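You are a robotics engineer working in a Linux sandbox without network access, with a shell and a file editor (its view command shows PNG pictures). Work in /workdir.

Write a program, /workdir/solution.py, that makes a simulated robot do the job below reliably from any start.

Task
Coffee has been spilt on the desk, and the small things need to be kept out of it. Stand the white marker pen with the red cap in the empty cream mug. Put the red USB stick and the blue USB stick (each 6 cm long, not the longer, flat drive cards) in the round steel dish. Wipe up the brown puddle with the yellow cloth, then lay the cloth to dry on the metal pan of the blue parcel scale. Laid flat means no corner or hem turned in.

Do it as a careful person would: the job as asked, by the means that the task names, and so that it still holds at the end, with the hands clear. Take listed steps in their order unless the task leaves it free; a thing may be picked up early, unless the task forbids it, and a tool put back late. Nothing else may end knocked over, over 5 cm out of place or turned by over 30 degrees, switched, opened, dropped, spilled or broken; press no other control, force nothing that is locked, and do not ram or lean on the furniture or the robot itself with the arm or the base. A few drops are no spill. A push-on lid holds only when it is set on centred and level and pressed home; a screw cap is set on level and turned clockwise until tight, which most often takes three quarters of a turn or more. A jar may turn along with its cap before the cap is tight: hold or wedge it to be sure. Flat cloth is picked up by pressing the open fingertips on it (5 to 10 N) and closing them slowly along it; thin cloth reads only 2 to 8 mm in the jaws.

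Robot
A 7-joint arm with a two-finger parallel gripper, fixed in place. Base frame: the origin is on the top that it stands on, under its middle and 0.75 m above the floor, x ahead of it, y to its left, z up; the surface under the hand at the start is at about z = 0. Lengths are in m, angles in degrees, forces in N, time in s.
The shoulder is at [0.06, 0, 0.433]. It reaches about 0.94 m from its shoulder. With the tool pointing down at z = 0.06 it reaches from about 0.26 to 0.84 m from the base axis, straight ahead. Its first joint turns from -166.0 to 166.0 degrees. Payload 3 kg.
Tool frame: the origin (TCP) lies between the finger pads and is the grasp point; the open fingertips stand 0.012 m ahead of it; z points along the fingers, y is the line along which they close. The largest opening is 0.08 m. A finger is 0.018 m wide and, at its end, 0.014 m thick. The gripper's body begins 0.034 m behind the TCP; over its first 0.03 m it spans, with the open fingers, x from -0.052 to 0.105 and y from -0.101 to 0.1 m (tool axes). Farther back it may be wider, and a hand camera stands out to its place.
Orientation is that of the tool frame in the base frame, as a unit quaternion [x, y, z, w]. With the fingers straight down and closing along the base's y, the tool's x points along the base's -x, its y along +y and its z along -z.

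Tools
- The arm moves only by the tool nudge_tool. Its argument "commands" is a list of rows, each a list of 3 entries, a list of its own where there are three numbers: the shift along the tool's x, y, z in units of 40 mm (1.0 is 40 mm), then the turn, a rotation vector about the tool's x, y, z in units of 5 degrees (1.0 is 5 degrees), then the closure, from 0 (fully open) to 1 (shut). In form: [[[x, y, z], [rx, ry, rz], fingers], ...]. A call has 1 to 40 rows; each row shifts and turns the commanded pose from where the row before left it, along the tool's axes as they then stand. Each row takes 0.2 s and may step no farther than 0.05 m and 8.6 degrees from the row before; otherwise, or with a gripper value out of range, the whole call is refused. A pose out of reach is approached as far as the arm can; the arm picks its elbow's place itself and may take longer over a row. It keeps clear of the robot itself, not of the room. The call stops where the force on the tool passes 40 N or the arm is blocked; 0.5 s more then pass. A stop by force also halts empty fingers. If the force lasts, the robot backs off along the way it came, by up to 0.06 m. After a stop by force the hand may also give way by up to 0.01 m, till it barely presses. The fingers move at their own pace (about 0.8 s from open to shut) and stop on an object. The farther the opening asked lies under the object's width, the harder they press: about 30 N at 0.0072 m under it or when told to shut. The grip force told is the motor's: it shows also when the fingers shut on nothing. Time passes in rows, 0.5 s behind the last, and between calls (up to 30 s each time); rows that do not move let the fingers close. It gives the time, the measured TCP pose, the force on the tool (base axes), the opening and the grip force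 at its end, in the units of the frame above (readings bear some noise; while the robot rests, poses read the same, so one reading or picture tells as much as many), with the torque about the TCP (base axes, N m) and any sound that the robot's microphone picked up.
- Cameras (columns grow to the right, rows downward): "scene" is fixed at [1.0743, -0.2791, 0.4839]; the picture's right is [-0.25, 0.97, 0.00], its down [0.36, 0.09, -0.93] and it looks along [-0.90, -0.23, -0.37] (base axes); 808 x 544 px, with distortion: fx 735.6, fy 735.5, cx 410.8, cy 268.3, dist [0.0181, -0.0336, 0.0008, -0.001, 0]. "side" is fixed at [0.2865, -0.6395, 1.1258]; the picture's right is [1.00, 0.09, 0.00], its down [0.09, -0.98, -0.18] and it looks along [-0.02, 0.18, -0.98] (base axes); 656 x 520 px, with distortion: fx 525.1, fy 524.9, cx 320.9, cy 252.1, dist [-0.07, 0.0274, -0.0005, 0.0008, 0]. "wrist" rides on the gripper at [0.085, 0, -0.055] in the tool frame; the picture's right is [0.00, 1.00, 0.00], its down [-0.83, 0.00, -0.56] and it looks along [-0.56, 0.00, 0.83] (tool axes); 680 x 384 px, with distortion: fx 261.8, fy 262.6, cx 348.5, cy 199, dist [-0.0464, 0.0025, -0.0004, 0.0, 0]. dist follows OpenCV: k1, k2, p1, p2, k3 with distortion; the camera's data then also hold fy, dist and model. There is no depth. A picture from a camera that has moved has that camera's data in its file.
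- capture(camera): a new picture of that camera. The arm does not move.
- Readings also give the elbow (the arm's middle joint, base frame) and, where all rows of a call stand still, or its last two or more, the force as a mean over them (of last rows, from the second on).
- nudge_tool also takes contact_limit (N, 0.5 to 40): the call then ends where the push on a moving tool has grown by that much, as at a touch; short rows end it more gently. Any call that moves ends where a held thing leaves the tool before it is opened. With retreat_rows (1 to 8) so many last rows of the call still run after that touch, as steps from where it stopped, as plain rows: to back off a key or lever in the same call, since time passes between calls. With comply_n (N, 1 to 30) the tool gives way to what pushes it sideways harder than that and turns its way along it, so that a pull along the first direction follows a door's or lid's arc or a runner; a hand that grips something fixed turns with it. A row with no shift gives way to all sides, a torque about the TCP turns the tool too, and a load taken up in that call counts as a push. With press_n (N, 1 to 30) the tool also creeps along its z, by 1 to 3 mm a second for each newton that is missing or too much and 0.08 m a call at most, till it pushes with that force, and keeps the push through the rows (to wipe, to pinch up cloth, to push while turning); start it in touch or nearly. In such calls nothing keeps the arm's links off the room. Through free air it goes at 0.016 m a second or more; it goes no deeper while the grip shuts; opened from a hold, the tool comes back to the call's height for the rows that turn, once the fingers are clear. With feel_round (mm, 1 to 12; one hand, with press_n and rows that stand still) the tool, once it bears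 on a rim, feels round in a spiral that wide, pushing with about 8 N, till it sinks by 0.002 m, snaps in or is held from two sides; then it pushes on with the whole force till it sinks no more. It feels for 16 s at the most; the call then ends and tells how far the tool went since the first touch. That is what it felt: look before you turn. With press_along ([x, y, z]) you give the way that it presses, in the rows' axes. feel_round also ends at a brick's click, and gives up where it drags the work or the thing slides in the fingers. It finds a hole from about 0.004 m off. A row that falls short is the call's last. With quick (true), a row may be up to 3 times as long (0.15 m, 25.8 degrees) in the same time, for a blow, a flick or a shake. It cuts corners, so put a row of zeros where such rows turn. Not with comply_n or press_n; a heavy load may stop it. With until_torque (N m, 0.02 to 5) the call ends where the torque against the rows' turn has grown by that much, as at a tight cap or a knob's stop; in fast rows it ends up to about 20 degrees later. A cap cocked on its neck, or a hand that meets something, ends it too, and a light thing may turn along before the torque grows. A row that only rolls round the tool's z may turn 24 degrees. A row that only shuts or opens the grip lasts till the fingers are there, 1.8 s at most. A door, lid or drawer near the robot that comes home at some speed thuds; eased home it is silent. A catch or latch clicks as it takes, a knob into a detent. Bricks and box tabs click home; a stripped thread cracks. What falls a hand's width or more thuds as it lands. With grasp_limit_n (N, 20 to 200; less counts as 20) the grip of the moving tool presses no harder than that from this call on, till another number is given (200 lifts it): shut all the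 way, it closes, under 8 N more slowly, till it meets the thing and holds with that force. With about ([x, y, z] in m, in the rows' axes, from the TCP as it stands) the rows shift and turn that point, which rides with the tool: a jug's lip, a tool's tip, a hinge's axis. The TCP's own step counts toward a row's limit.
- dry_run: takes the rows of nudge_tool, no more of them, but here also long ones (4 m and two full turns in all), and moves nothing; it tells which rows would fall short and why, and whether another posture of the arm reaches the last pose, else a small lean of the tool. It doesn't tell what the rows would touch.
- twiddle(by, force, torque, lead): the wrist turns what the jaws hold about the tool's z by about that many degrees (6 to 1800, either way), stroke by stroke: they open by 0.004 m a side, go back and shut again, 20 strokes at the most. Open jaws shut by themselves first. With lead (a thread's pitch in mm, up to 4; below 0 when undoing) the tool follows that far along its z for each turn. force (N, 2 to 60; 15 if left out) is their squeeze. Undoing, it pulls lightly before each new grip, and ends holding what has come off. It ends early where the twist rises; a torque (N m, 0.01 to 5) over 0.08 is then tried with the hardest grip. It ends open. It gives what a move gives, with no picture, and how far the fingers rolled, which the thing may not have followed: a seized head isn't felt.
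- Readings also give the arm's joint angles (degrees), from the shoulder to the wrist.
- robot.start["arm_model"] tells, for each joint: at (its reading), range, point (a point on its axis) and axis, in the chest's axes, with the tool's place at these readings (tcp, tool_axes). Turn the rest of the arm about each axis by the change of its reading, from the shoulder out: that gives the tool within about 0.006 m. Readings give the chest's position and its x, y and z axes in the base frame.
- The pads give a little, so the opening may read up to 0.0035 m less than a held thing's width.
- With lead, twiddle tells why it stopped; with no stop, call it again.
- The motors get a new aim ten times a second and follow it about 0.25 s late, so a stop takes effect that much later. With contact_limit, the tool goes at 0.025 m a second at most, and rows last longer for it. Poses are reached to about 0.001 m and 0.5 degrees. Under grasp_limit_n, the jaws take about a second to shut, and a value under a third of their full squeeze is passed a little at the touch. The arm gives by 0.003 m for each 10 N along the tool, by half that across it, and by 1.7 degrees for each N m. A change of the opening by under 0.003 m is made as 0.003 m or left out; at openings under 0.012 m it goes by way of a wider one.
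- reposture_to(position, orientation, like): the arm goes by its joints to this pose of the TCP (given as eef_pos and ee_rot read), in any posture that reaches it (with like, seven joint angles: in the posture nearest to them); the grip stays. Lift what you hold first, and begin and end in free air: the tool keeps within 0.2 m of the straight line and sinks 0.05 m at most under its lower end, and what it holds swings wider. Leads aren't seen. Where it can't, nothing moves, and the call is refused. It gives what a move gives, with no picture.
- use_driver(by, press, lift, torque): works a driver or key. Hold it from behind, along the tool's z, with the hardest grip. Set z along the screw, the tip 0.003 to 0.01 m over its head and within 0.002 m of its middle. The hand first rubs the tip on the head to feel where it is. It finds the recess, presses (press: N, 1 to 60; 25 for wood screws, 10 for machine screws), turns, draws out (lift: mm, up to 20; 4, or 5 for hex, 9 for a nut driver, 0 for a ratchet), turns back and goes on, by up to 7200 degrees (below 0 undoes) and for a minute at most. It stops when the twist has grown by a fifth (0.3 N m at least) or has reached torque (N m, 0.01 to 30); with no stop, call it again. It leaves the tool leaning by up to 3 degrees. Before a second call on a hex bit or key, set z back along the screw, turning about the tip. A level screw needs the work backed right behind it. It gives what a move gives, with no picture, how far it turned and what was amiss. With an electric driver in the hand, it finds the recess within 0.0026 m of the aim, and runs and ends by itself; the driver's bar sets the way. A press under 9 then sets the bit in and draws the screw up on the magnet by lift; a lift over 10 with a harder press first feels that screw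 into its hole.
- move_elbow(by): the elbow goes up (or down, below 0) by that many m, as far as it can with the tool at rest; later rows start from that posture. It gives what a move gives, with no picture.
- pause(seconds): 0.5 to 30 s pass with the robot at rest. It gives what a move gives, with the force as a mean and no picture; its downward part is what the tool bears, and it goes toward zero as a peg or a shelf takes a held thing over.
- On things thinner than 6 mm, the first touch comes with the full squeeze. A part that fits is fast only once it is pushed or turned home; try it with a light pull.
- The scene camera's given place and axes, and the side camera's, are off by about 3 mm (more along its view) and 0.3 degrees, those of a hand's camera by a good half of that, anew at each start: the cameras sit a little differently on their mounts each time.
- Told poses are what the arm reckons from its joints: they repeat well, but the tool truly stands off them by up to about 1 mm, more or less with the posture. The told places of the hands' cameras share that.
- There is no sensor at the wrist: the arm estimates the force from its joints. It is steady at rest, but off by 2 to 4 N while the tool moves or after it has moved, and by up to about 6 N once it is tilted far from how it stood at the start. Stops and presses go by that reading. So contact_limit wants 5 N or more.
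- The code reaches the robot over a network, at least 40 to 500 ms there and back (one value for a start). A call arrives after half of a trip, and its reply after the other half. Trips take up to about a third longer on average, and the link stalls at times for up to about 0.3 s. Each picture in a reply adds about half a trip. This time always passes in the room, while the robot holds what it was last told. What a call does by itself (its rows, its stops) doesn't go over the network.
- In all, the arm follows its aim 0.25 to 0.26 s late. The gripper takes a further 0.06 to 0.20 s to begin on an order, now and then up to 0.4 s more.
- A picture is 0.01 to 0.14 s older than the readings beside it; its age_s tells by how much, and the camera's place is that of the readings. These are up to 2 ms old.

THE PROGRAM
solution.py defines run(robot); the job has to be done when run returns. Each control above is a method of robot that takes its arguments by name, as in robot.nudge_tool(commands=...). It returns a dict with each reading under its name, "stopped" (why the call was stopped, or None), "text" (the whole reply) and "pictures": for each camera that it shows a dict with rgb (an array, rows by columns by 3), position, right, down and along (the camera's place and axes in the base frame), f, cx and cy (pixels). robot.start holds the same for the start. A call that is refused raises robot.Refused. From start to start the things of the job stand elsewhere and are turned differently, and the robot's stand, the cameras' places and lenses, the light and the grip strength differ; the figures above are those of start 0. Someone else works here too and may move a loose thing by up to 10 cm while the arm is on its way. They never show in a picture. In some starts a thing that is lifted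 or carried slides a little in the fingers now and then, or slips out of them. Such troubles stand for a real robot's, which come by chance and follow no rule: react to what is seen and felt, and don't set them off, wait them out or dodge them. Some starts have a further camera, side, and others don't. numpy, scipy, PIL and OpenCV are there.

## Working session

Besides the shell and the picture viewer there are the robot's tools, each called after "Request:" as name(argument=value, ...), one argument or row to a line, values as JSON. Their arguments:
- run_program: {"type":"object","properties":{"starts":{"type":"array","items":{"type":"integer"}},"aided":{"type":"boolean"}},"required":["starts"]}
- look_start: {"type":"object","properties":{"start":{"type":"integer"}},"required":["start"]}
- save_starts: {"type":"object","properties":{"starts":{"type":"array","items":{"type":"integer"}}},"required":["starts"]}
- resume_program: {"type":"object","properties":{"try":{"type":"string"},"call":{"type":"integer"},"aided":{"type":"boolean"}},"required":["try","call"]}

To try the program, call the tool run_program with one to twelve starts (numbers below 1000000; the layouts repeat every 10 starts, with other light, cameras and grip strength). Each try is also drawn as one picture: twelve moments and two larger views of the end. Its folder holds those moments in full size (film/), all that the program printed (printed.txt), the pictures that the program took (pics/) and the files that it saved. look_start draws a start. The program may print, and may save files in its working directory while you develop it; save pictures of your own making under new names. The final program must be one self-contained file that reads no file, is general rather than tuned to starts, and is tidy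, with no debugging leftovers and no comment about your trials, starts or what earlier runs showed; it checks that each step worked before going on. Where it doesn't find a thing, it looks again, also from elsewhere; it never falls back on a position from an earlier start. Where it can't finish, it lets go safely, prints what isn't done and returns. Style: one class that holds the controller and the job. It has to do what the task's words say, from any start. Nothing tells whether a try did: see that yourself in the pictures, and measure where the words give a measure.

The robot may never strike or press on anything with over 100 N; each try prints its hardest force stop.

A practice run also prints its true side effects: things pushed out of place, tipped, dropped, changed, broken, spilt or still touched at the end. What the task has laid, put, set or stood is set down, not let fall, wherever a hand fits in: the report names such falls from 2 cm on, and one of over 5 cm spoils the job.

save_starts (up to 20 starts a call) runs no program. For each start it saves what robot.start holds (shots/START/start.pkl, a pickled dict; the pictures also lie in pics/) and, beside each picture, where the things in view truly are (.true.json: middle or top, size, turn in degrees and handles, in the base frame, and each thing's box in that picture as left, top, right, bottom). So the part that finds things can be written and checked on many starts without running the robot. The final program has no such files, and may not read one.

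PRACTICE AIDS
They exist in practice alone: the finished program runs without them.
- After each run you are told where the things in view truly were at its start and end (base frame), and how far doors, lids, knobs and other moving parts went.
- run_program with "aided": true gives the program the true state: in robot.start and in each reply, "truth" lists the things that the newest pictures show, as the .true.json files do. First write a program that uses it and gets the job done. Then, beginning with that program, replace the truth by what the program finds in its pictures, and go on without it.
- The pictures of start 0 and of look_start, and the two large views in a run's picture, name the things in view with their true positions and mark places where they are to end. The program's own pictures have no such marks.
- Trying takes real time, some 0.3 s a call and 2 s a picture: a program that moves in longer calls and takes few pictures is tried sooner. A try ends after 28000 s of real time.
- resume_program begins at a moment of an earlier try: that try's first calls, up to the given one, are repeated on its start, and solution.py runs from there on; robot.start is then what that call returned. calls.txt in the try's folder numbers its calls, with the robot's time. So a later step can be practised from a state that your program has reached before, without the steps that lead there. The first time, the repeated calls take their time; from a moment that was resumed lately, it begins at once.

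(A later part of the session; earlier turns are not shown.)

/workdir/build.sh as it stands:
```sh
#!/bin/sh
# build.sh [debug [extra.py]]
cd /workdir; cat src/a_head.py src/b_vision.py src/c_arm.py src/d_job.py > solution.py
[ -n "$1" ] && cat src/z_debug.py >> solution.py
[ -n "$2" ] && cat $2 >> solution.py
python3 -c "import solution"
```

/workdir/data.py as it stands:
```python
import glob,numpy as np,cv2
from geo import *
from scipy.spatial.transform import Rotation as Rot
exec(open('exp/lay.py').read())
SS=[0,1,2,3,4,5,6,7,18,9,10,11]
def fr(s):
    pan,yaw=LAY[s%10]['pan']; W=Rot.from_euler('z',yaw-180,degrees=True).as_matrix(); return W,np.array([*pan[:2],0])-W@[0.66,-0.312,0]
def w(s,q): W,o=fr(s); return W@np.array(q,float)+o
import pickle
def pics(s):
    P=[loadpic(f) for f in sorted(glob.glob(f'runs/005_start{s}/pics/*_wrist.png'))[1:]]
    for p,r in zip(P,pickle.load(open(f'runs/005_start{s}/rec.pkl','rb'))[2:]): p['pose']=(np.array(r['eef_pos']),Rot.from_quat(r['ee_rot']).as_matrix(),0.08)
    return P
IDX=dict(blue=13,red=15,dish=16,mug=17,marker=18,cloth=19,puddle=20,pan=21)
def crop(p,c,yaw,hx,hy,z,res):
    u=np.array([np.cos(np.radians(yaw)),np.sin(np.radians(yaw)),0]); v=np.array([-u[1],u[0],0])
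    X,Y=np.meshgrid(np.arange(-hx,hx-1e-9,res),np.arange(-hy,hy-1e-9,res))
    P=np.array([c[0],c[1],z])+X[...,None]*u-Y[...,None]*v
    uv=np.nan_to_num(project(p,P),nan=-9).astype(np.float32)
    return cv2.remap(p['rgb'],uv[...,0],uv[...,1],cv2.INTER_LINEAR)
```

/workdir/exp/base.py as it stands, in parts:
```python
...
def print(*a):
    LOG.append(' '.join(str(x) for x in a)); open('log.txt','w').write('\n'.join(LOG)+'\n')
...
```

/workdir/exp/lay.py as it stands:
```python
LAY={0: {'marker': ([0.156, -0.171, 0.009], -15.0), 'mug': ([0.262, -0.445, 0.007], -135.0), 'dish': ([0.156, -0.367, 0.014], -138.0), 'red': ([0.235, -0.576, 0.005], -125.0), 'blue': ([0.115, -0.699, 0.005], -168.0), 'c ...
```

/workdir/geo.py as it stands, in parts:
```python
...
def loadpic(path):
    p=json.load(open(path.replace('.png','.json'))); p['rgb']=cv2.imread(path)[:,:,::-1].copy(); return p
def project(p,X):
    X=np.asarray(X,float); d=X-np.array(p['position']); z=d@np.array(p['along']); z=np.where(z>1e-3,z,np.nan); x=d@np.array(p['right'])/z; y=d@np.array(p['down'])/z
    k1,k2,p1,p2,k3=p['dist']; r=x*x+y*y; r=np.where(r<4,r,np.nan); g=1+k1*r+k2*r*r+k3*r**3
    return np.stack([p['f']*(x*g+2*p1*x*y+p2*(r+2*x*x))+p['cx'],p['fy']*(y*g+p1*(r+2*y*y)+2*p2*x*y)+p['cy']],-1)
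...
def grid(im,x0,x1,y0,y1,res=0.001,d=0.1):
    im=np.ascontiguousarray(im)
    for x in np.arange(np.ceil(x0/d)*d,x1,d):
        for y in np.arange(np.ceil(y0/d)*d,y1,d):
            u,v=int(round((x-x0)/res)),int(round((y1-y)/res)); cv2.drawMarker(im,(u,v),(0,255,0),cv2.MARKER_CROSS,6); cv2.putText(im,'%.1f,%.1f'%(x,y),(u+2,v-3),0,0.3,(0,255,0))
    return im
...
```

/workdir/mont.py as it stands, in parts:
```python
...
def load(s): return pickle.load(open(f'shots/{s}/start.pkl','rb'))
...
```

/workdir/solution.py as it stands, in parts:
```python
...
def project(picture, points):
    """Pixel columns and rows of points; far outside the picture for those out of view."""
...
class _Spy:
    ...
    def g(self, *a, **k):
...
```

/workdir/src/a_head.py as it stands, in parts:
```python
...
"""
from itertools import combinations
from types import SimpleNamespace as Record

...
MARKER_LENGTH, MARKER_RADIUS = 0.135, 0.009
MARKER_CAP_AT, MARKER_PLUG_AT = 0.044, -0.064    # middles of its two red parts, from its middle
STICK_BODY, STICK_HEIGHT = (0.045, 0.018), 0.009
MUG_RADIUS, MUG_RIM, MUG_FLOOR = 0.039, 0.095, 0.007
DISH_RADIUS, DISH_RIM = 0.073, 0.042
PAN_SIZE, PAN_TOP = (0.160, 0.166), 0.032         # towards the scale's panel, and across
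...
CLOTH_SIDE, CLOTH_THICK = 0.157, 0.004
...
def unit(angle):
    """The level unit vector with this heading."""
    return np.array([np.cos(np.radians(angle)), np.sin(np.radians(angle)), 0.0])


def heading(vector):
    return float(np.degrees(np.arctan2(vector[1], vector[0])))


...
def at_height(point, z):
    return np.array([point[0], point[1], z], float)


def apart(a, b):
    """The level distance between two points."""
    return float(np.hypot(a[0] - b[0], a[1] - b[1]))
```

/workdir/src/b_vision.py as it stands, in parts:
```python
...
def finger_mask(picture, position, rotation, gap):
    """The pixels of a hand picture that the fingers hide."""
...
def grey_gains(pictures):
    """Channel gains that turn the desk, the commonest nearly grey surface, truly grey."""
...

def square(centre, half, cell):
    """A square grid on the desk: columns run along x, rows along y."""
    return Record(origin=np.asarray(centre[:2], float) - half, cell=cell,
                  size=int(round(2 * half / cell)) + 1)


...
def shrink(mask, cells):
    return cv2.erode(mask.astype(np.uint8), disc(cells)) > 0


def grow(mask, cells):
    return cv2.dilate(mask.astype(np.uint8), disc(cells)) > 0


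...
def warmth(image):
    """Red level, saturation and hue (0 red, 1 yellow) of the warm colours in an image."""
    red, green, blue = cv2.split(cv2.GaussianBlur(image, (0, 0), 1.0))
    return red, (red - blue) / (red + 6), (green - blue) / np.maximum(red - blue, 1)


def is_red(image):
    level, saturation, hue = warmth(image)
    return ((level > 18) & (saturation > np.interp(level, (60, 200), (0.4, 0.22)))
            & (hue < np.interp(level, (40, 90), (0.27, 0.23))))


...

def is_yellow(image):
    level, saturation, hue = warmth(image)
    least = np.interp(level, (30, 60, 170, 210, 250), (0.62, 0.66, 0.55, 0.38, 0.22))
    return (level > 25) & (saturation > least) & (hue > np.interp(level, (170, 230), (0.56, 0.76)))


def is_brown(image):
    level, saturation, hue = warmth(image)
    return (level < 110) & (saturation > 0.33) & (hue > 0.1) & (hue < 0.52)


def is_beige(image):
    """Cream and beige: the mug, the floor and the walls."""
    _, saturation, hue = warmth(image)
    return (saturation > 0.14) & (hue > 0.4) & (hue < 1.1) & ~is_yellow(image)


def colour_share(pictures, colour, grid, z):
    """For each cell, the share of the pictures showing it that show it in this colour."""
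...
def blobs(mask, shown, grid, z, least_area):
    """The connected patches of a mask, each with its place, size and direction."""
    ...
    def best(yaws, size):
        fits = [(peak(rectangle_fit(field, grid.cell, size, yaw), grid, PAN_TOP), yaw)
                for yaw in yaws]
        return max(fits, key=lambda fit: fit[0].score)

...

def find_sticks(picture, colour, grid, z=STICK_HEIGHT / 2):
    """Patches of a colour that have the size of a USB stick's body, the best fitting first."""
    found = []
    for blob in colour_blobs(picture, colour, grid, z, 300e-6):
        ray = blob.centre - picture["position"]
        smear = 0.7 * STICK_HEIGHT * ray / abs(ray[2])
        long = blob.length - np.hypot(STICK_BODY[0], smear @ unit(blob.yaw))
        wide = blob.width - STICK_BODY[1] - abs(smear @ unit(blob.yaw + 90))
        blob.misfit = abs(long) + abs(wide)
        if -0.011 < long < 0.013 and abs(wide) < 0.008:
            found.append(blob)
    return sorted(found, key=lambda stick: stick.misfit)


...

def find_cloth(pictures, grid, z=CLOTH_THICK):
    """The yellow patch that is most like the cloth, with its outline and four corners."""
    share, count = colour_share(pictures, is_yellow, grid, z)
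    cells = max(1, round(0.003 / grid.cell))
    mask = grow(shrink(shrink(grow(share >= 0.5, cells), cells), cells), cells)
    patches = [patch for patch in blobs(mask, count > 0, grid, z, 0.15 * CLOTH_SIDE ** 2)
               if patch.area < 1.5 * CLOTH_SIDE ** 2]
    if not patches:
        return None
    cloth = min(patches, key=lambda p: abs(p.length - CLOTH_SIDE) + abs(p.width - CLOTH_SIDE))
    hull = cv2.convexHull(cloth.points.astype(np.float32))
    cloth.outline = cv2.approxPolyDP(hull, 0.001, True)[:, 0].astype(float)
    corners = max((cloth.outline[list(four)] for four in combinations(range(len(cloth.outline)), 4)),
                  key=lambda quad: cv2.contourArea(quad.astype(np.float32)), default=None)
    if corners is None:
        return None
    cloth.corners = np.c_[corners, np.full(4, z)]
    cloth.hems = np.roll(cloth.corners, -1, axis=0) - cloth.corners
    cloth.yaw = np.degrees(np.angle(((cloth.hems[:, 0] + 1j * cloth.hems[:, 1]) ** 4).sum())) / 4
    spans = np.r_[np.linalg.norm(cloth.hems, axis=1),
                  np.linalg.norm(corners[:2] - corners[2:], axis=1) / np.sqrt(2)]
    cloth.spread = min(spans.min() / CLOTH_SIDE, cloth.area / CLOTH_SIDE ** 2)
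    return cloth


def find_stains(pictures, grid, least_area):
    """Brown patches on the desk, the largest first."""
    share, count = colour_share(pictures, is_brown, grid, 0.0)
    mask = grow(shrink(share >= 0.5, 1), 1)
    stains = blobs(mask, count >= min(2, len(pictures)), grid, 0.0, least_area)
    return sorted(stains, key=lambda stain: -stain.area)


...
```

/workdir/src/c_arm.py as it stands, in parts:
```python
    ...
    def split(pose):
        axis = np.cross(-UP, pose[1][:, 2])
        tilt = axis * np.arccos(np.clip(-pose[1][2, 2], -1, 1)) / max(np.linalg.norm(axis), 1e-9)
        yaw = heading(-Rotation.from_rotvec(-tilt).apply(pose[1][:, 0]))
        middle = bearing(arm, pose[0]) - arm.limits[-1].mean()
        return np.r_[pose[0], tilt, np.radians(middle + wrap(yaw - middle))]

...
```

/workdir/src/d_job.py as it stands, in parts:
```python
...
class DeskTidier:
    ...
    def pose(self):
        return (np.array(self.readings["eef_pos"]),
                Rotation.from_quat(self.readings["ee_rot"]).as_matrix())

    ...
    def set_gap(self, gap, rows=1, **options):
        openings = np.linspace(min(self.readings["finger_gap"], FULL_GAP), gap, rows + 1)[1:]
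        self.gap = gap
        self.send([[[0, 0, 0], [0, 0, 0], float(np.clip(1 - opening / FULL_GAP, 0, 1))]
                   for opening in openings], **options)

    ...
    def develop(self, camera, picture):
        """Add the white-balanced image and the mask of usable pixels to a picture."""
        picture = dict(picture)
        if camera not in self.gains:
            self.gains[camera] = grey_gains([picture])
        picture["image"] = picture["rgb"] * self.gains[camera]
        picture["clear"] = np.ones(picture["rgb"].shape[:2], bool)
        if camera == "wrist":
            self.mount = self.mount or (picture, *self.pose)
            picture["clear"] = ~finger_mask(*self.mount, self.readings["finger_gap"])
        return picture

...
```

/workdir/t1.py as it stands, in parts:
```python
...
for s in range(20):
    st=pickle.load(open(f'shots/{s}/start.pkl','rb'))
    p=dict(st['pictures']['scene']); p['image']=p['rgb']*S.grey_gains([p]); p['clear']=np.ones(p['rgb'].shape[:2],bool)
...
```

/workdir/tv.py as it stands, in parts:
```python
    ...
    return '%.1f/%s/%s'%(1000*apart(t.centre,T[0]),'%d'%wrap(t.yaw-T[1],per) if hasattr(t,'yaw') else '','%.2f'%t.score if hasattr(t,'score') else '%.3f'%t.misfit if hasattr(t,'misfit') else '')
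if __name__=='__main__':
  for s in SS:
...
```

```bash
cd /workdir
python3 - <<'E'
import glob,cv2,numpy as np
ims=[]
for s in (8,18,28):
    F=sorted(glob.glob(f'runs/007_start{s}/pics/*_wrist.png'))
    for k in (2,3,4,-1): ims.append(cv2.imread(F[k])[:330,150:550])
cv2.imwrite('v/a.png',np.vstack([np.hstack(ims[i:i+4]) for i in range(0,12,4)]))
E
```

```text
(no output)
```

View /workdir/v/a.png

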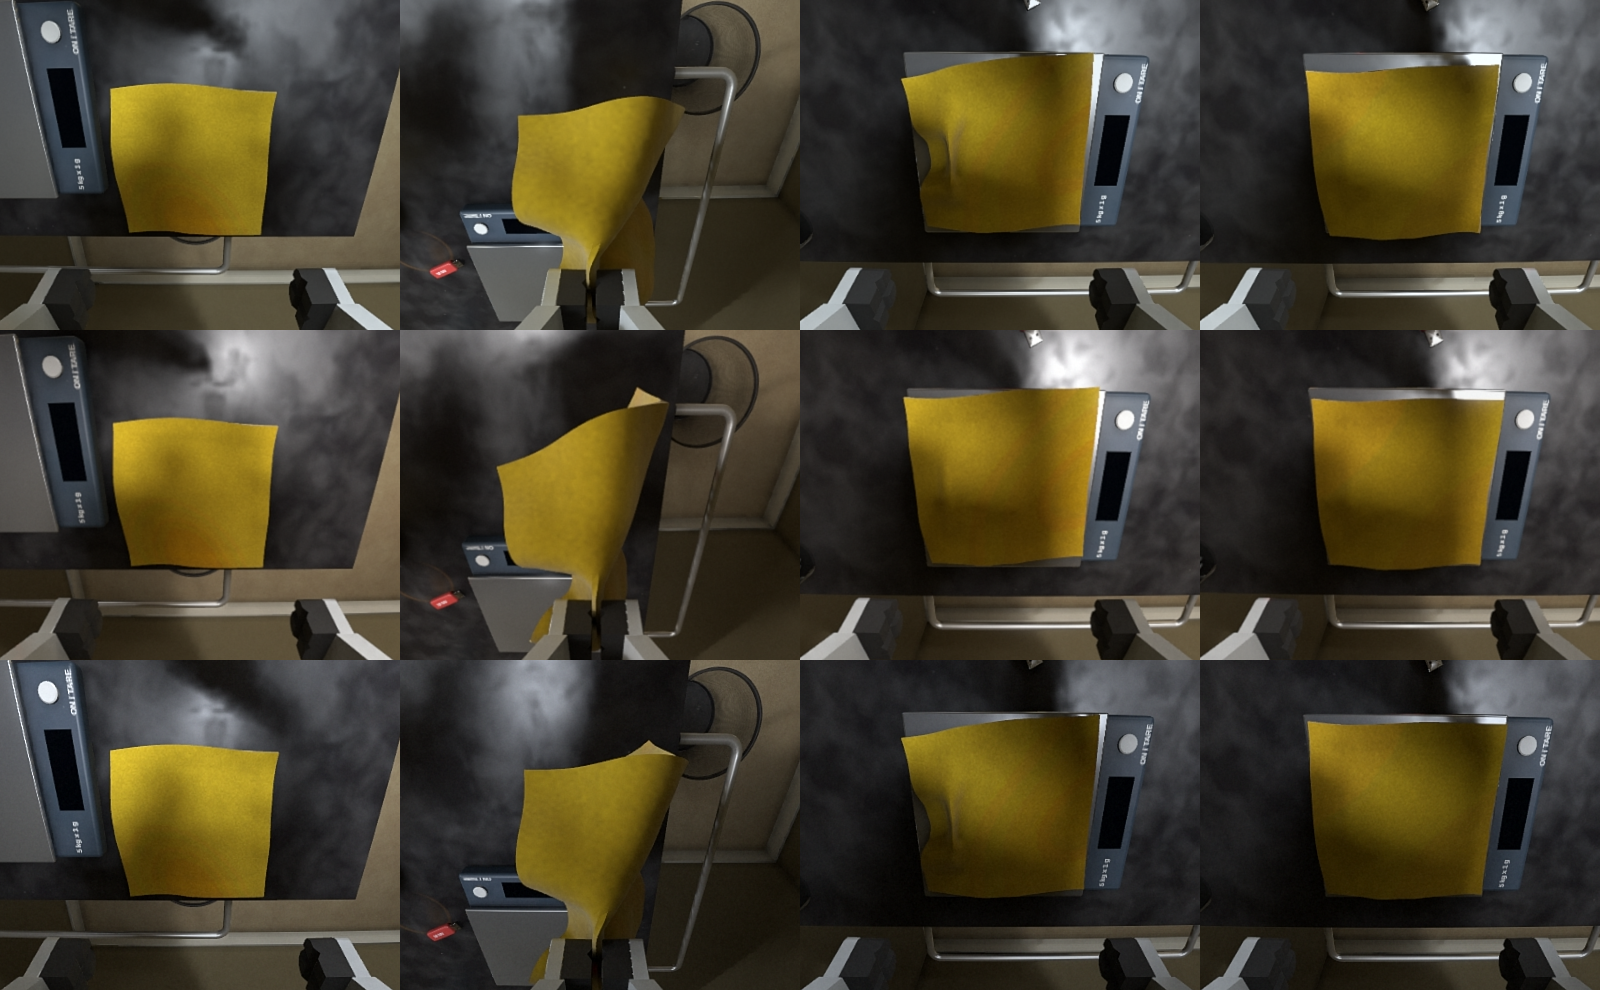

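```bash
cd /workdir && cat > rd.py <<'E'
import glob,pickle,numpy as np,cv2,sys
from geo import loadpic
from scipy.spatial.transform import Rotation as Rot
def caps(run):
    "captures of a debug run, with file, pose and truth"
    d=glob.glob(f'runs/{run}')[0]
    C=pickle.load(open(d+'/caps.pkl','rb'))
    F=sorted([f for f in glob.glob(d+'/pics/*.png') if int(f.split('/')[-1].split('_')[0])>0],key=lambda f:int(f.split('/')[-1].split('_')[0]))
    for c,f in zip(C,F):
        c['file']=f; c['pose']=(np.array(c['eef_pos']),Rot.from_quat(c['ee_rot']).as_matrix())
    return C[:len(F)]
def dev(C,ks):
    import solution as S
    w=[c for c in C if c['cam']=='wrist'][0]; p0=loadpic(w['file']); g=S.grey_gains([p0]); out=[]
    for k in ks:
        c=C[k]; p=loadpic(c['file'])
        for x in ('position','right','down','along'): p[x]=np.array(p[x])
        p['image']=S.balanced(p['rgb'],g if c['cam']=='wrist' else S.grey_gains([p])) if hasattr(S,'balanced') else p['rgb']*g
        p['clear']=~S.finger_mask(p,*c['pose'],c['finger_gap']) if c['cam']=='wrist' else np.ones(p['rgb'].shape[:2],bool)
        p['pose']=c['pose']; p['truth']=c['truth']; p['gap']=c['finger_gap']; out.append(p)
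    return out
def show(ims,cols,name='v/a.png'):
    ims=[np.clip(i,0,255).astype(np.uint8) for i in ims]; h=max(i.shape[0] for i in ims); w=max(i.shape[1] for i in ims)
    ims=[np.pad(i,((0,h-i.shape[0]),(0,w-i.shape[1]),(0,0))) for i in ims]
    while len(ims)%cols: ims.append(ims[0]*0)
    cv2.imwrite(name,np.vstack([np.hstack(ims[i:i+cols]) for i in range(0,len(ims),cols)])[:,:,::-1])
if __name__=='__main__':
    # rd.py cols scale run:call,call,a-b ...   (by call number)
    ims=[]
    for a in sys.argv[3:]:
        run,ns=a.split(':'); C=caps(run)
        for r in ns.split(','):
            lo,hi=map(int,(r.split('-')*2)[:2])
            for c in C:
                if lo<=c['n']<=hi:
                    im=loadpic(c['file'])['rgb']; s=float(sys.argv[2])*384/im.shape[0]; im=cv2.resize(im,None,fx=s,fy=s,interpolation=cv2.INTER_AREA)
                    cv2.putText(im,f"{run}#{c['n']}",(3,12),0,0.45,(0,255,0)); ims.append(im)
    show(ims,int(sys.argv[1]))
E
python3 - <<'E'
from rd import *
ims=[]
for run in ('006_start8','006_start1'):
    C=caps(run); K=[c for c in C if c['cam']=='wrist' and 0.012<c['finger_gap']<0.025]
    for c in (K[:6] if run[-1]=='8' else K[:3]+K[4:7]):
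        im=loadpic(c['file'])['rgb'][:,90:610].copy(); cv2.putText(im,f"{run}#{c['n']}",(3,12),0,0.45,(0,255,0)); ims.append(im)
show(ims,3)
E
```

```text
(no output)
```

View /workdir/v/a.png

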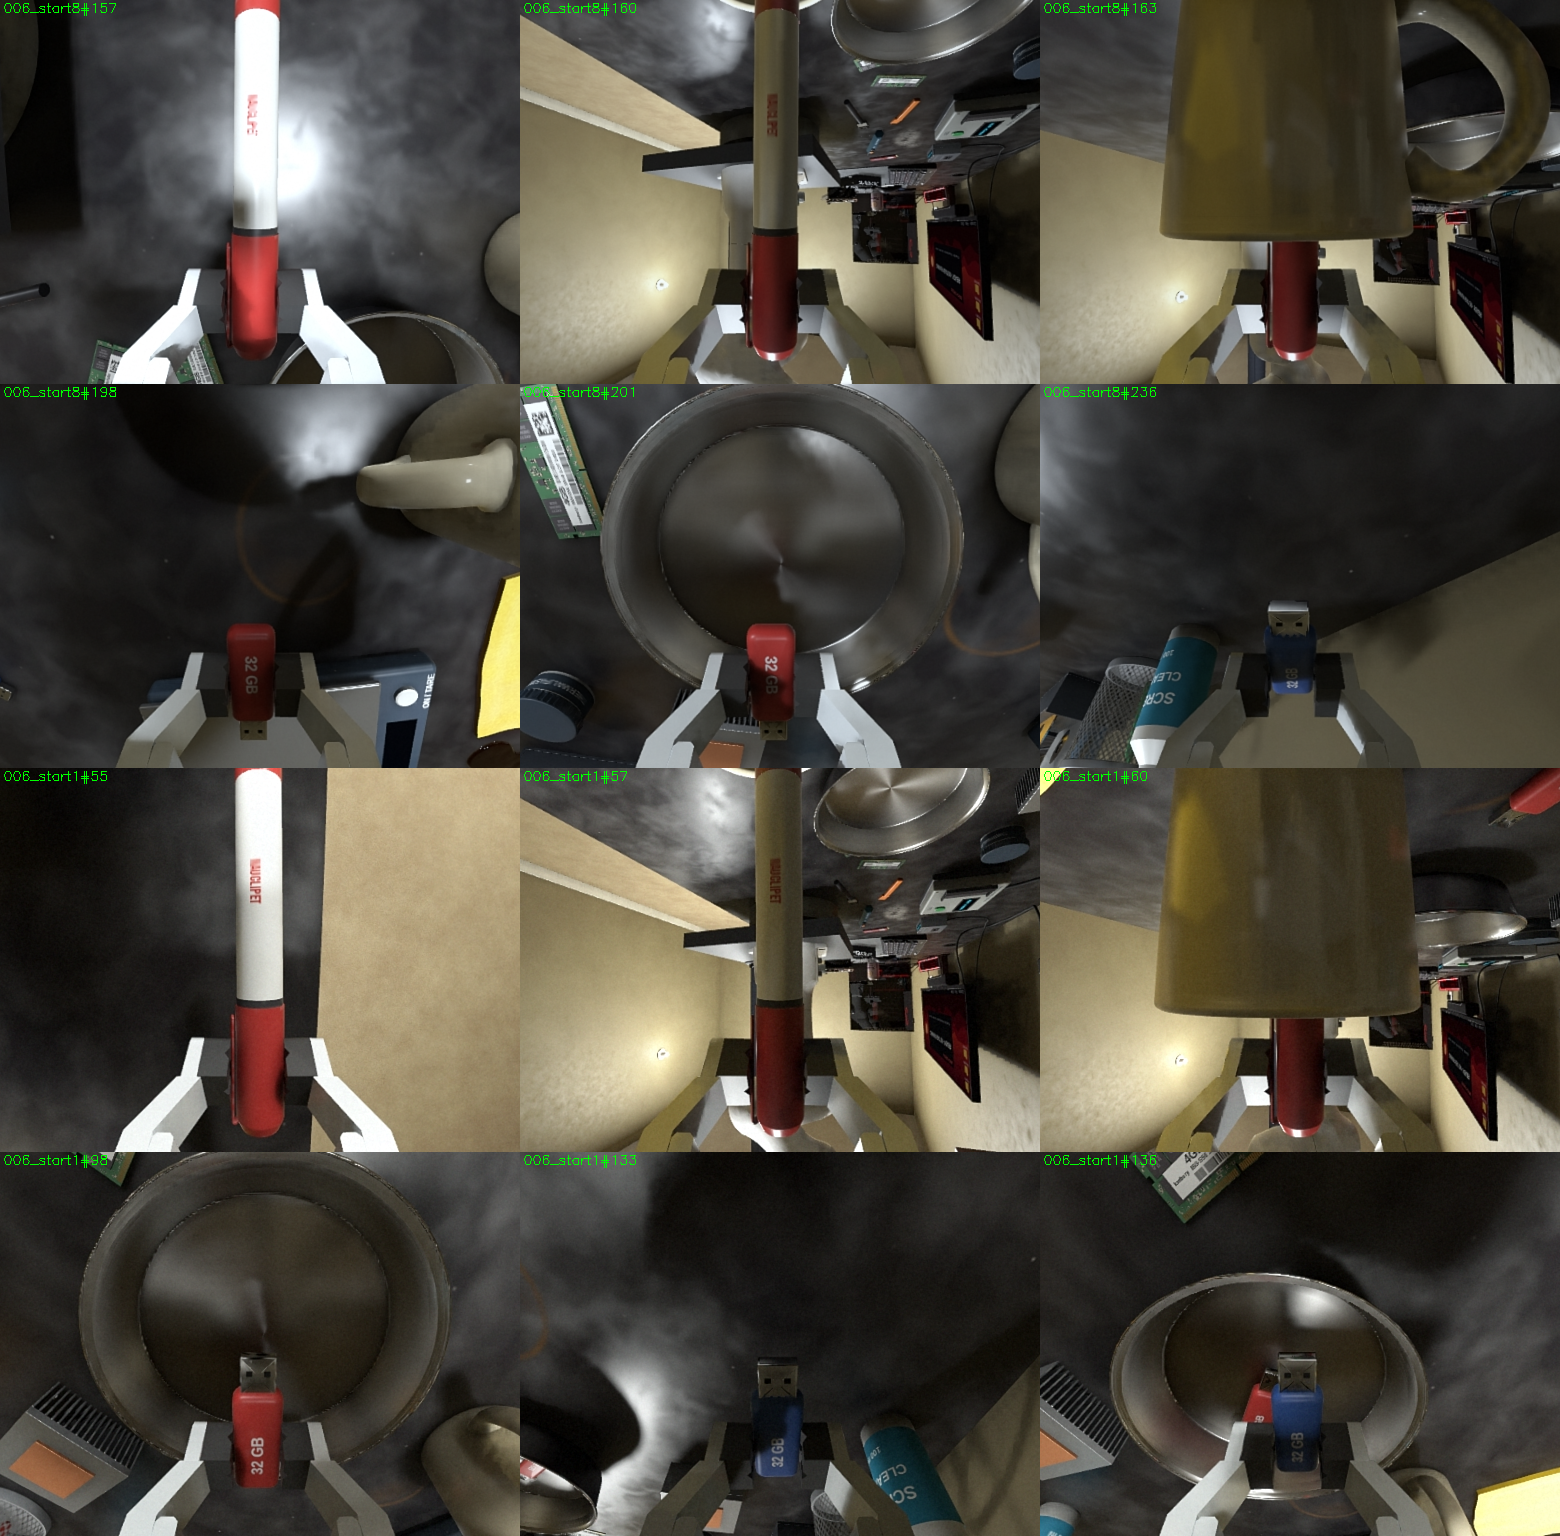

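```bash
cd /workdir && cat > t2.py <<'E'
import pickle,numpy as np,cv2
import solution as S
from data import LAY,w
for s in range(20):
    st=pickle.load(open(f'shots/{s}/start.pkl','rb')); out=[]
    for cam in ('scene','wrist'):
        p=dict(st['pictures'][cam]); g=S.grey_gains([p]); im=cv2.blur(p['rgb'],(3,3))
        for nm,P in (('cl',np.array(LAY[s%10]['cloth'][0])),('disc',w(s,(.17-.035,-.52,.075)))):
            u,v=S.project(p,P).round().astype(int)
            if 0<=u<im.shape[1] and 0<=v<im.shape[0]:
                c=im[v,u]*g; out.append('%s %s h%.2f s%.2f'%(cam[0]+nm,im[v,u].tolist(),(c[1]-c[2])/max(c[0]-c[2],1),(c[0]-c[2])/(c[0]+6)))
        if cam=='scene': out.append(str(g.round(2)))
    print(s,' | '.join(out).replace(', ',','))
E
python3 t2.py
```

```text
0 scl [228,225,141] h1.26 s0.27 | sdisc [181,130,35] h0.72 s0.75 | [0.93 1.01 1.08] | wcl [243,229,93] h0.92 s0.59
1 scl [255,255,174] h1.20 s0.24 | sdisc [118,99,65] h0.69 s0.37 | [0.95 1.   1.05] | wcl [255,254,144] h1.03 s0.40
2 scl [255,255,186] h1.25 s0.20 | sdisc [205,151,40] h0.71 s0.76 | [0.96 1.   1.04] | wcl [207,202,109] h1.01 s0.44 | wdisc [140,102,23] h0.70 s0.79
3 scl [255,245,132] h1.11 s0.40 | sdisc [186,132,42] h0.69 s0.72 | [0.93 1.02 1.06] | wcl [254,254,160] h1.32 s0.27 | wdisc [214,150,37] h0.71 s0.78
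4 scl [203,168,42] h0.83 s0.76 | sdisc [125,88,21] h0.68 s0.78 | [0.96 1.01 1.02] | wcl [233,214,90] h0.94 s0.57
5 scl [218,217,140] h1.19 s0.28 | sdisc [183,134,38] h0.71 s0.74 | [0.94 1.   1.05] | wcl [250,243,129] h1.11 s0.41 | wdisc [208,151,37] h0.73 s0.78
6 scl [213,185,104] h0.82 s0.45 | sdisc [49,45,42] h0.43 s0.05 | [0.95 1.   1.05] | wcl [253,218,60] h0.86 s0.74
7 scl [253,249,178] h1.28 s0.21 | sdisc [188,135,42] h0.70 s0.72 | [0.94 1.01 1.05] | wcl [255,241,121] h1.15 s0.42 | wdisc [190,128,30] h0.70 s0.78
8 scl [249,247,148] h1.13 s0.34 | sdisc [213,157,44] h0.71 s0.75 | [0.95 1.01 1.04] | wcl [231,233,131] h1.00 s0.43
9 scl [255,249,142] h1.16 s0.36 | sdisc [194,145,58] h0.71 s0.64 | [0.94 1.01 1.06] | wcl [255,255,111] h1.13 s0.51
10 scl [254,254,204] h1.28 s0.10 | sdisc [204,158,48] h0.72 s0.71 | [0.95 0.98 1.07] | wcl [229,221,118] h0.99 s0.44
11 scl [241,228,172] h1.42 s0.14 | sdisc [203,140,37] h0.71 s0.76 | [0.91 1.02 1.09] | wcl [19,13,7] h0.52 s0.47 | wdisc [207,154,40] h0.70 s0.78
12 scl [248,252,191] h1.30 s0.16 | sdisc [221,171,54] h0.73 s0.71 | [0.96 0.99 1.04] | wcl [255,255,153] h1.08 s0.36 | wdisc [228,172,48] h0.71 s0.76
13 scl [248,243,149] h1.09 s0.32 | sdisc [192,144,45] h0.71 s0.71 | [0.95 0.99 1.06] | wcl [255,254,161] h1.17 s0.32 | wdisc [205,150,41] h0.72 s0.76
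14 scl [254,255,182] h1.29 s0.17 | sdisc [201,152,53] h0.70 s0.68 | [0.94 0.99 1.08] | wcl [246,230,103] h1.01 s0.51
15 scl [255,255,221] h13.96 s-0.01 | sdisc [240,177,53] h0.72 s0.72 | [0.93 1.   1.09] | wcl [255,255,146] h1.24 s0.33
16 scl [173,146,63] h0.81 s0.58 | sdisc [179,131,36] h0.70 s0.75 | [0.95 1.   1.05] | wcl [164,137,29] h0.84 s0.77
17 scl [255,255,197] h2.16 s0.08 | sdisc [232,173,68] h0.72 s0.63 | [0.92 1.01 1.09] | wcl [219,203,92] h1.04 s0.49
18 scl [254,247,162] h1.21 s0.28 | sdisc [205,146,41] h0.71 s0.75 | [0.94 1.02 1.04] | wcl [63,60,58] h0.77 s0.03 | wdisc [173,124,31] h0.69 s0.78
19 scl [240,240,147] h1.06 s0.33 | sdisc [174,133,41] h0.70 s0.72 | [0.96 0.98 1.04] | wcl [254,241,139] h0.88 s0.44 | wdisc [158,118,34] h0.68 s0.76
```

```bash
cd /workdir && cp -r src src_v1 && python3 - <<'E'
import re
def sub(f,a,b):
    s=open(f).read(); assert s.count(a)==1,(f,a,s.count(a)); open(f,'w').write(s.replace(a,b))
def cut(f,a,b,new):
    s=open(f).read(); i=s.index(a); j=s.index(b,i); open(f,'w').write(s[:i]+new+s[j:])
open('ed.py','w').write('''A,V,C,J='src/a_head.py','src/b_vision.py','src/c_arm.py','src/d_job.py'
def sub(f,a,b):
    s=open(f).read(); assert s.count(a)==1,(f,a,s.count(a)); open(f,'w').write(s.replace(a,b))
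def cut(f,a,b,new):
    s=open(f).read(); assert s.count(a)==1,(a,s.count(a)); i=s.index(a); j=s.index(b,i) if b else len(s); open(f,'w').write(s[:i]+new+s[j:])
''')
A,V,C,J='src/a_head.py','src/b_vision.py','src/c_arm.py','src/d_job.py'
sub(A,'from itertools import combinations\n','import re\nfrom itertools import combinations, product\n')
sub(A,'STICK_BODY, STICK_HEIGHT = (0.045, 0.018), 0.009\n','MARKER_CAP, MARKER_PLUG = 0.0475, 0.0065         # their lengths\nSTICK_BODY, STICK_HEIGHT = (0.045, 0.018), 0.009\nSTICK_REACH = 0.036                              # from the middle of its body to the end of its plug\n')
sub(A,'DISH_RADIUS, DISH_RIM = 0.073, 0.042','DISH_RADIUS, DISH_RIM, DISH_FLOOR = 0.073, 0.042, 0.014')
sub(V,'def square(centre','''def balanced(rgb, gains):
    """A white-balanced image; highlights are left alone, as their channels are clipped."""
    share = np.clip((250 - rgb.max(axis=2, keepdims=True).astype(np.float32)) / 50, 0, 1)
    return rgb * (1 + share * (gains - 1))


def square(centre''')
cut(V,'def is_yellow','def is_brown','''def is_yellow(image):
    """The cloth, whether deep in shade, stained or washed out by the light."""
    level, saturation, hue = warmth(image)
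    least = np.interp(level, (30, 60, 170, 210, 250), (0.62, 0.66, 0.55, 0.38, 0.3))
    deep = (level > 25) & (saturation > least) & (hue > np.interp(level, (170, 230), (0.56, 0.76)))
    return deep | ((saturation > np.interp(level, (100, 250), (0.5, 0.11))) & (hue > 0.92))


def is_lemon(image):
    """The clean cloth, as against things of a more orange yellow."""
    return is_yellow(image) & (warmth(image)[2] > 0.78)


''')
cut(V,'def find_cloth','def find_stains','''def find_cloth(pictures, grid, z=CLOTH_THICK, colour=is_yellow):
    """The yellow patch that is most like the cloth, with its hems.

    spread is near 1 if it lies flat, and less if a corner or a hem is turned in.
    """
    share, count = colour_share(pictures, colour, grid, z)
    cells = max(1, round(0.003 / grid.cell))
    mask = grow(shrink(shrink(grow(share >= 0.5, cells), cells), cells), cells)
    patches = [patch for patch in blobs(mask, count > 0, grid, z, 0.15 * CLOTH_SIDE ** 2)
               if patch.area < 1.5 * CLOTH_SIDE ** 2]
    for patch in patches:
        patch.misfit = abs(patch.length - CLOTH_SIDE) + abs(patch.width - CLOTH_SIDE)
    if not patches:
        return None
    cloth = min(patches, key=lambda patch: patch.misfit)
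    hull = cv2.convexHull(cloth.points.astype(np.float32))
    cloth.outline = cv2.approxPolyDP(hull, 0.001, True)[:, 0]
    if len(cloth.outline) < 4:
        return None
    corners = max(map(np.array, combinations(cloth.outline, 4)), key=cv2.contourArea)
    cloth.hems = []
    for one, other in zip(corners, np.roll(corners, -1, axis=0)):
        middle, outward = at_height((one + other) / 2, z), heading(other - one) + 90
        outward += 180 * (unit(outward) @ (middle - cloth.centre) < 0)
        cloth.hems.append(Record(middle=middle, outward=outward, length=apart(one, other)))
    spans = [hem.length for hem in cloth.hems]
    spans += [apart(*corners[first::2]) / np.sqrt(2) for first in (0, 1)]
    cloth.spread = min(min(spans) / CLOTH_SIDE, cloth.area / CLOTH_SIDE ** 2)
    return cloth


def depth_inside(cloth, point):
    """How far inside the cloth's outline a point lies."""
    return cv2.pointPolygonTest(cloth.outline, (float(point[0]), float(point[1])), True)


''')
sub(V,'def find_sticks(','''def marker_in_hand(picture, pose, grip):
    """How the marker now sits in the fingers, judged by where its red ends show.

    A grip holds the marker's free tip and its axis in the tool's frame, and the lengths of the
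    red parts at its free and its held end.
    """
    red = is_red(picture["image"])
    back = np.arange(0.001, MARKER_LENGTH - 0.008, 0.0005)[:, None]
    expected = ((back < grip.reds[0]) | (back > MARKER_LENGTH - grip.reds[1]))[:, 0]
    lens = pose[1].T @ (picture["position"] - pose[0])
    across = np.array([0.0, 1.0, 0.0])
    fits = []
    for turn, slide in product(np.arange(-80, 81, 2), np.arange(-0.012, 0.025, 0.0015)):
        pivot = Rotation.from_rotvec(np.radians(turn) * across)
        axis, tip = pivot.apply([grip.axis, grip.tip + slide * grip.axis])
        facing = np.cross(axis, across)
        line = tip - back * axis + MARKER_RADIUS * np.sign(facing @ lens) * facing
        points = line + np.multiply.outer((-0.004, 0, 0.004), across)[:, None]
        pixels = np.rint(project(picture, pose[0] + points @ pose[1].T)).astype(int)
        inside = np.clip(pixels, 0, np.array(red.shape[::-1]) - 1)
        shown = (inside == pixels).all(axis=(0, 2))
        wrong = red[inside[..., 1], inside[..., 0]].all(axis=0) != expected
        misfit = (wrong & shown).sum() + 0.1 * (~shown).sum() + abs(turn) / 15 + 100 * abs(slide)
        fits.append(Record(tip=tip, axis=axis, reds=grip.reds, misfit=misfit))
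    return min(fits, key=lambda fit: fit.misfit)


def mug_in_view(picture, centre):
    """Whether a picture from close beside the mug shows its wall where that should be."""
    beside = unit(heading(centre - picture["position"]) + 90)
    points = [at_height(centre, z) + out * beside
              for z in (0.03, 0.045, 0.06) for out in (-0.024, -0.018, 0.018, 0.024)]
    cream = is_beige(picture["image"]) | is_yellow(picture["image"])
    pixels = project(picture, points).astype(np.float32)[None]
    seen = cv2.remap((picture["clear"] & ~cream).astype(np.uint8), pixels, None, cv2.INTER_NEAREST)
    return seen.mean() < 0.45


def find_sticks(''')
sub(V,'-0.011 < long < 0.013 and abs(wide) < 0.008','-0.011 < long < 0.013 and -0.011 < wide < 0.008')
E
cat > t1.py <<'E'
import pickle,numpy as np,cv2
import solution as S
from data import LAY
for s in range(20):
    st=pickle.load(open(f'shots/{s}/start.pkl','rb')); out=[]
    for cam in ('scene','wrist'):
        p=dict(st['pictures'][cam]); p['image']=S.balanced(p['rgb'],S.grey_gains([p])); p['clear']=np.ones(p['rgb'].shape[:2],bool)
        c=S.find_cloth([p],S.square((0.06,0),0.85,0.004),colour=S.is_lemon)
        out.append('-' if c is None else 'err %.3f mis %.3f'%(S.apart(c.centre,LAY[s%10]['cloth'][0]),c.misfit))
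    print(s,out)
from rd import *
import time
for run,ns,in (('006_start8',(157,160,163)),('006_start1',(55,57,60))):
    C=caps(run)
    for p in dev(C,[k for k,c in enumerate(C) if c['n'] in ns]):
        g=S.Record(tip=np.array([.094,0,.068]),axis=np.array([.848,0,.53]),reds=(S.MARKER_PLUG,S.MARKER_CAP)); t0=time.time()
        f=S.marker_in_hand(p,p['pose'],g); t=[t for t in p['truth'] if t['name']=='marker pen'][0]
        print(run,f.tip.round(4),f.axis.round(3),round(f.misfit,1),'mid',(f.tip-.0675*f.axis).round(4),'true',(p['pose'][1].T@(t['centre']-p['pose'][0])).round(4),round(time.time()-t0,2),S.mug_in_view(p,np.array(LAY[int(run[-1])]['mug'][0])))
E
./build.sh debug; python3 t1.py
```

```text
0 ['err 0.004 mis 0.008', 'err 0.003 mis 0.003']
1 ['err 0.006 mis 0.011', 'err 0.026 mis 0.046']
2 ['err 0.002 mis 0.008', 'err 0.009 mis 0.045']
3 ['err 0.011 mis 0.006', 'err 0.023 mis 0.049']
4 ['err 0.028 mis 0.049', 'err 0.003 mis 0.007']
5 ['err 0.006 mis 0.009', 'err 0.004 mis 0.013']
6 ['err 0.019 mis 0.082', 'err 0.002 mis 0.008']
7 ['err 0.004 mis 0.014', 'err 0.002 mis 0.007']
8 ['err 0.005 mis 0.010', 'err 0.003 mis 0.007']
9 ['err 0.009 mis 0.008', 'err 0.001 mis 0.008']
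10 ['err 0.005 mis 0.007', 'err 0.003 mis 0.010']
11 ['-', 'err 0.044 mis 0.126']
12 ['err 0.006 mis 0.009', 'err 0.003 mis 0.007']
13 ['err 0.006 mis 0.006', 'err 0.002 mis 0.007']
14 ['err 0.006 mis 0.009', 'err 0.003 mis 0.008']
15 ['err 0.015 mis 0.007', 'err 0.003 mis 0.013']
16 ['err 0.012 mis 0.014', 'err 0.005 mis 0.009']
17 ['err 0.010 mis 0.011', 'err 0.003 mis 0.008']
18 ['err 0.013 mis 0.010', 'err 0.054 mis 0.117']
19 ['err 0.003 mis 0.011', 'err 0.016 mis 0.035']
006_start8 [0.0903 0.     0.0704] [0.829 0.    0.559] 2.9 mid [0.0344 0.     0.0326] true [0.0351 0.0006 0.0315] 0.33 True
006_start8 [0.095  0.     0.0639] [0.866 0.    0.5  ] 2.8 mid [0.0366 0.     0.0302] true [ 0.0348 -0.      0.0307] 0.32 True
006_start8 [0.0937 0.     0.0632] [0.866 0.    0.5  ] 1.7 mid [0.0353 0.     0.0294] true [ 0.0351 -0.0005  0.0311] 0.31 True
006_start1 [0.0927 0.     0.0672] [0.848 0.    0.53 ] 1.2 mid [0.0355 0.     0.0314] true [ 0.0339 -0.0006  0.0301] 0.29 True
006_start1 [0.0972 0.     0.0606] [0.883 0.    0.47 ] 2.4 mid [0.0376 0.     0.0289] true [ 0.0347 -0.0001  0.0301] 0.29 True
006_start1 [0.0932 0.     0.0585] [0.883 0.    0.47 ] 3.1 mid [0.0336 0.     0.0268] true [ 0.0346 -0.0005  0.0297] 0.31 True
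```

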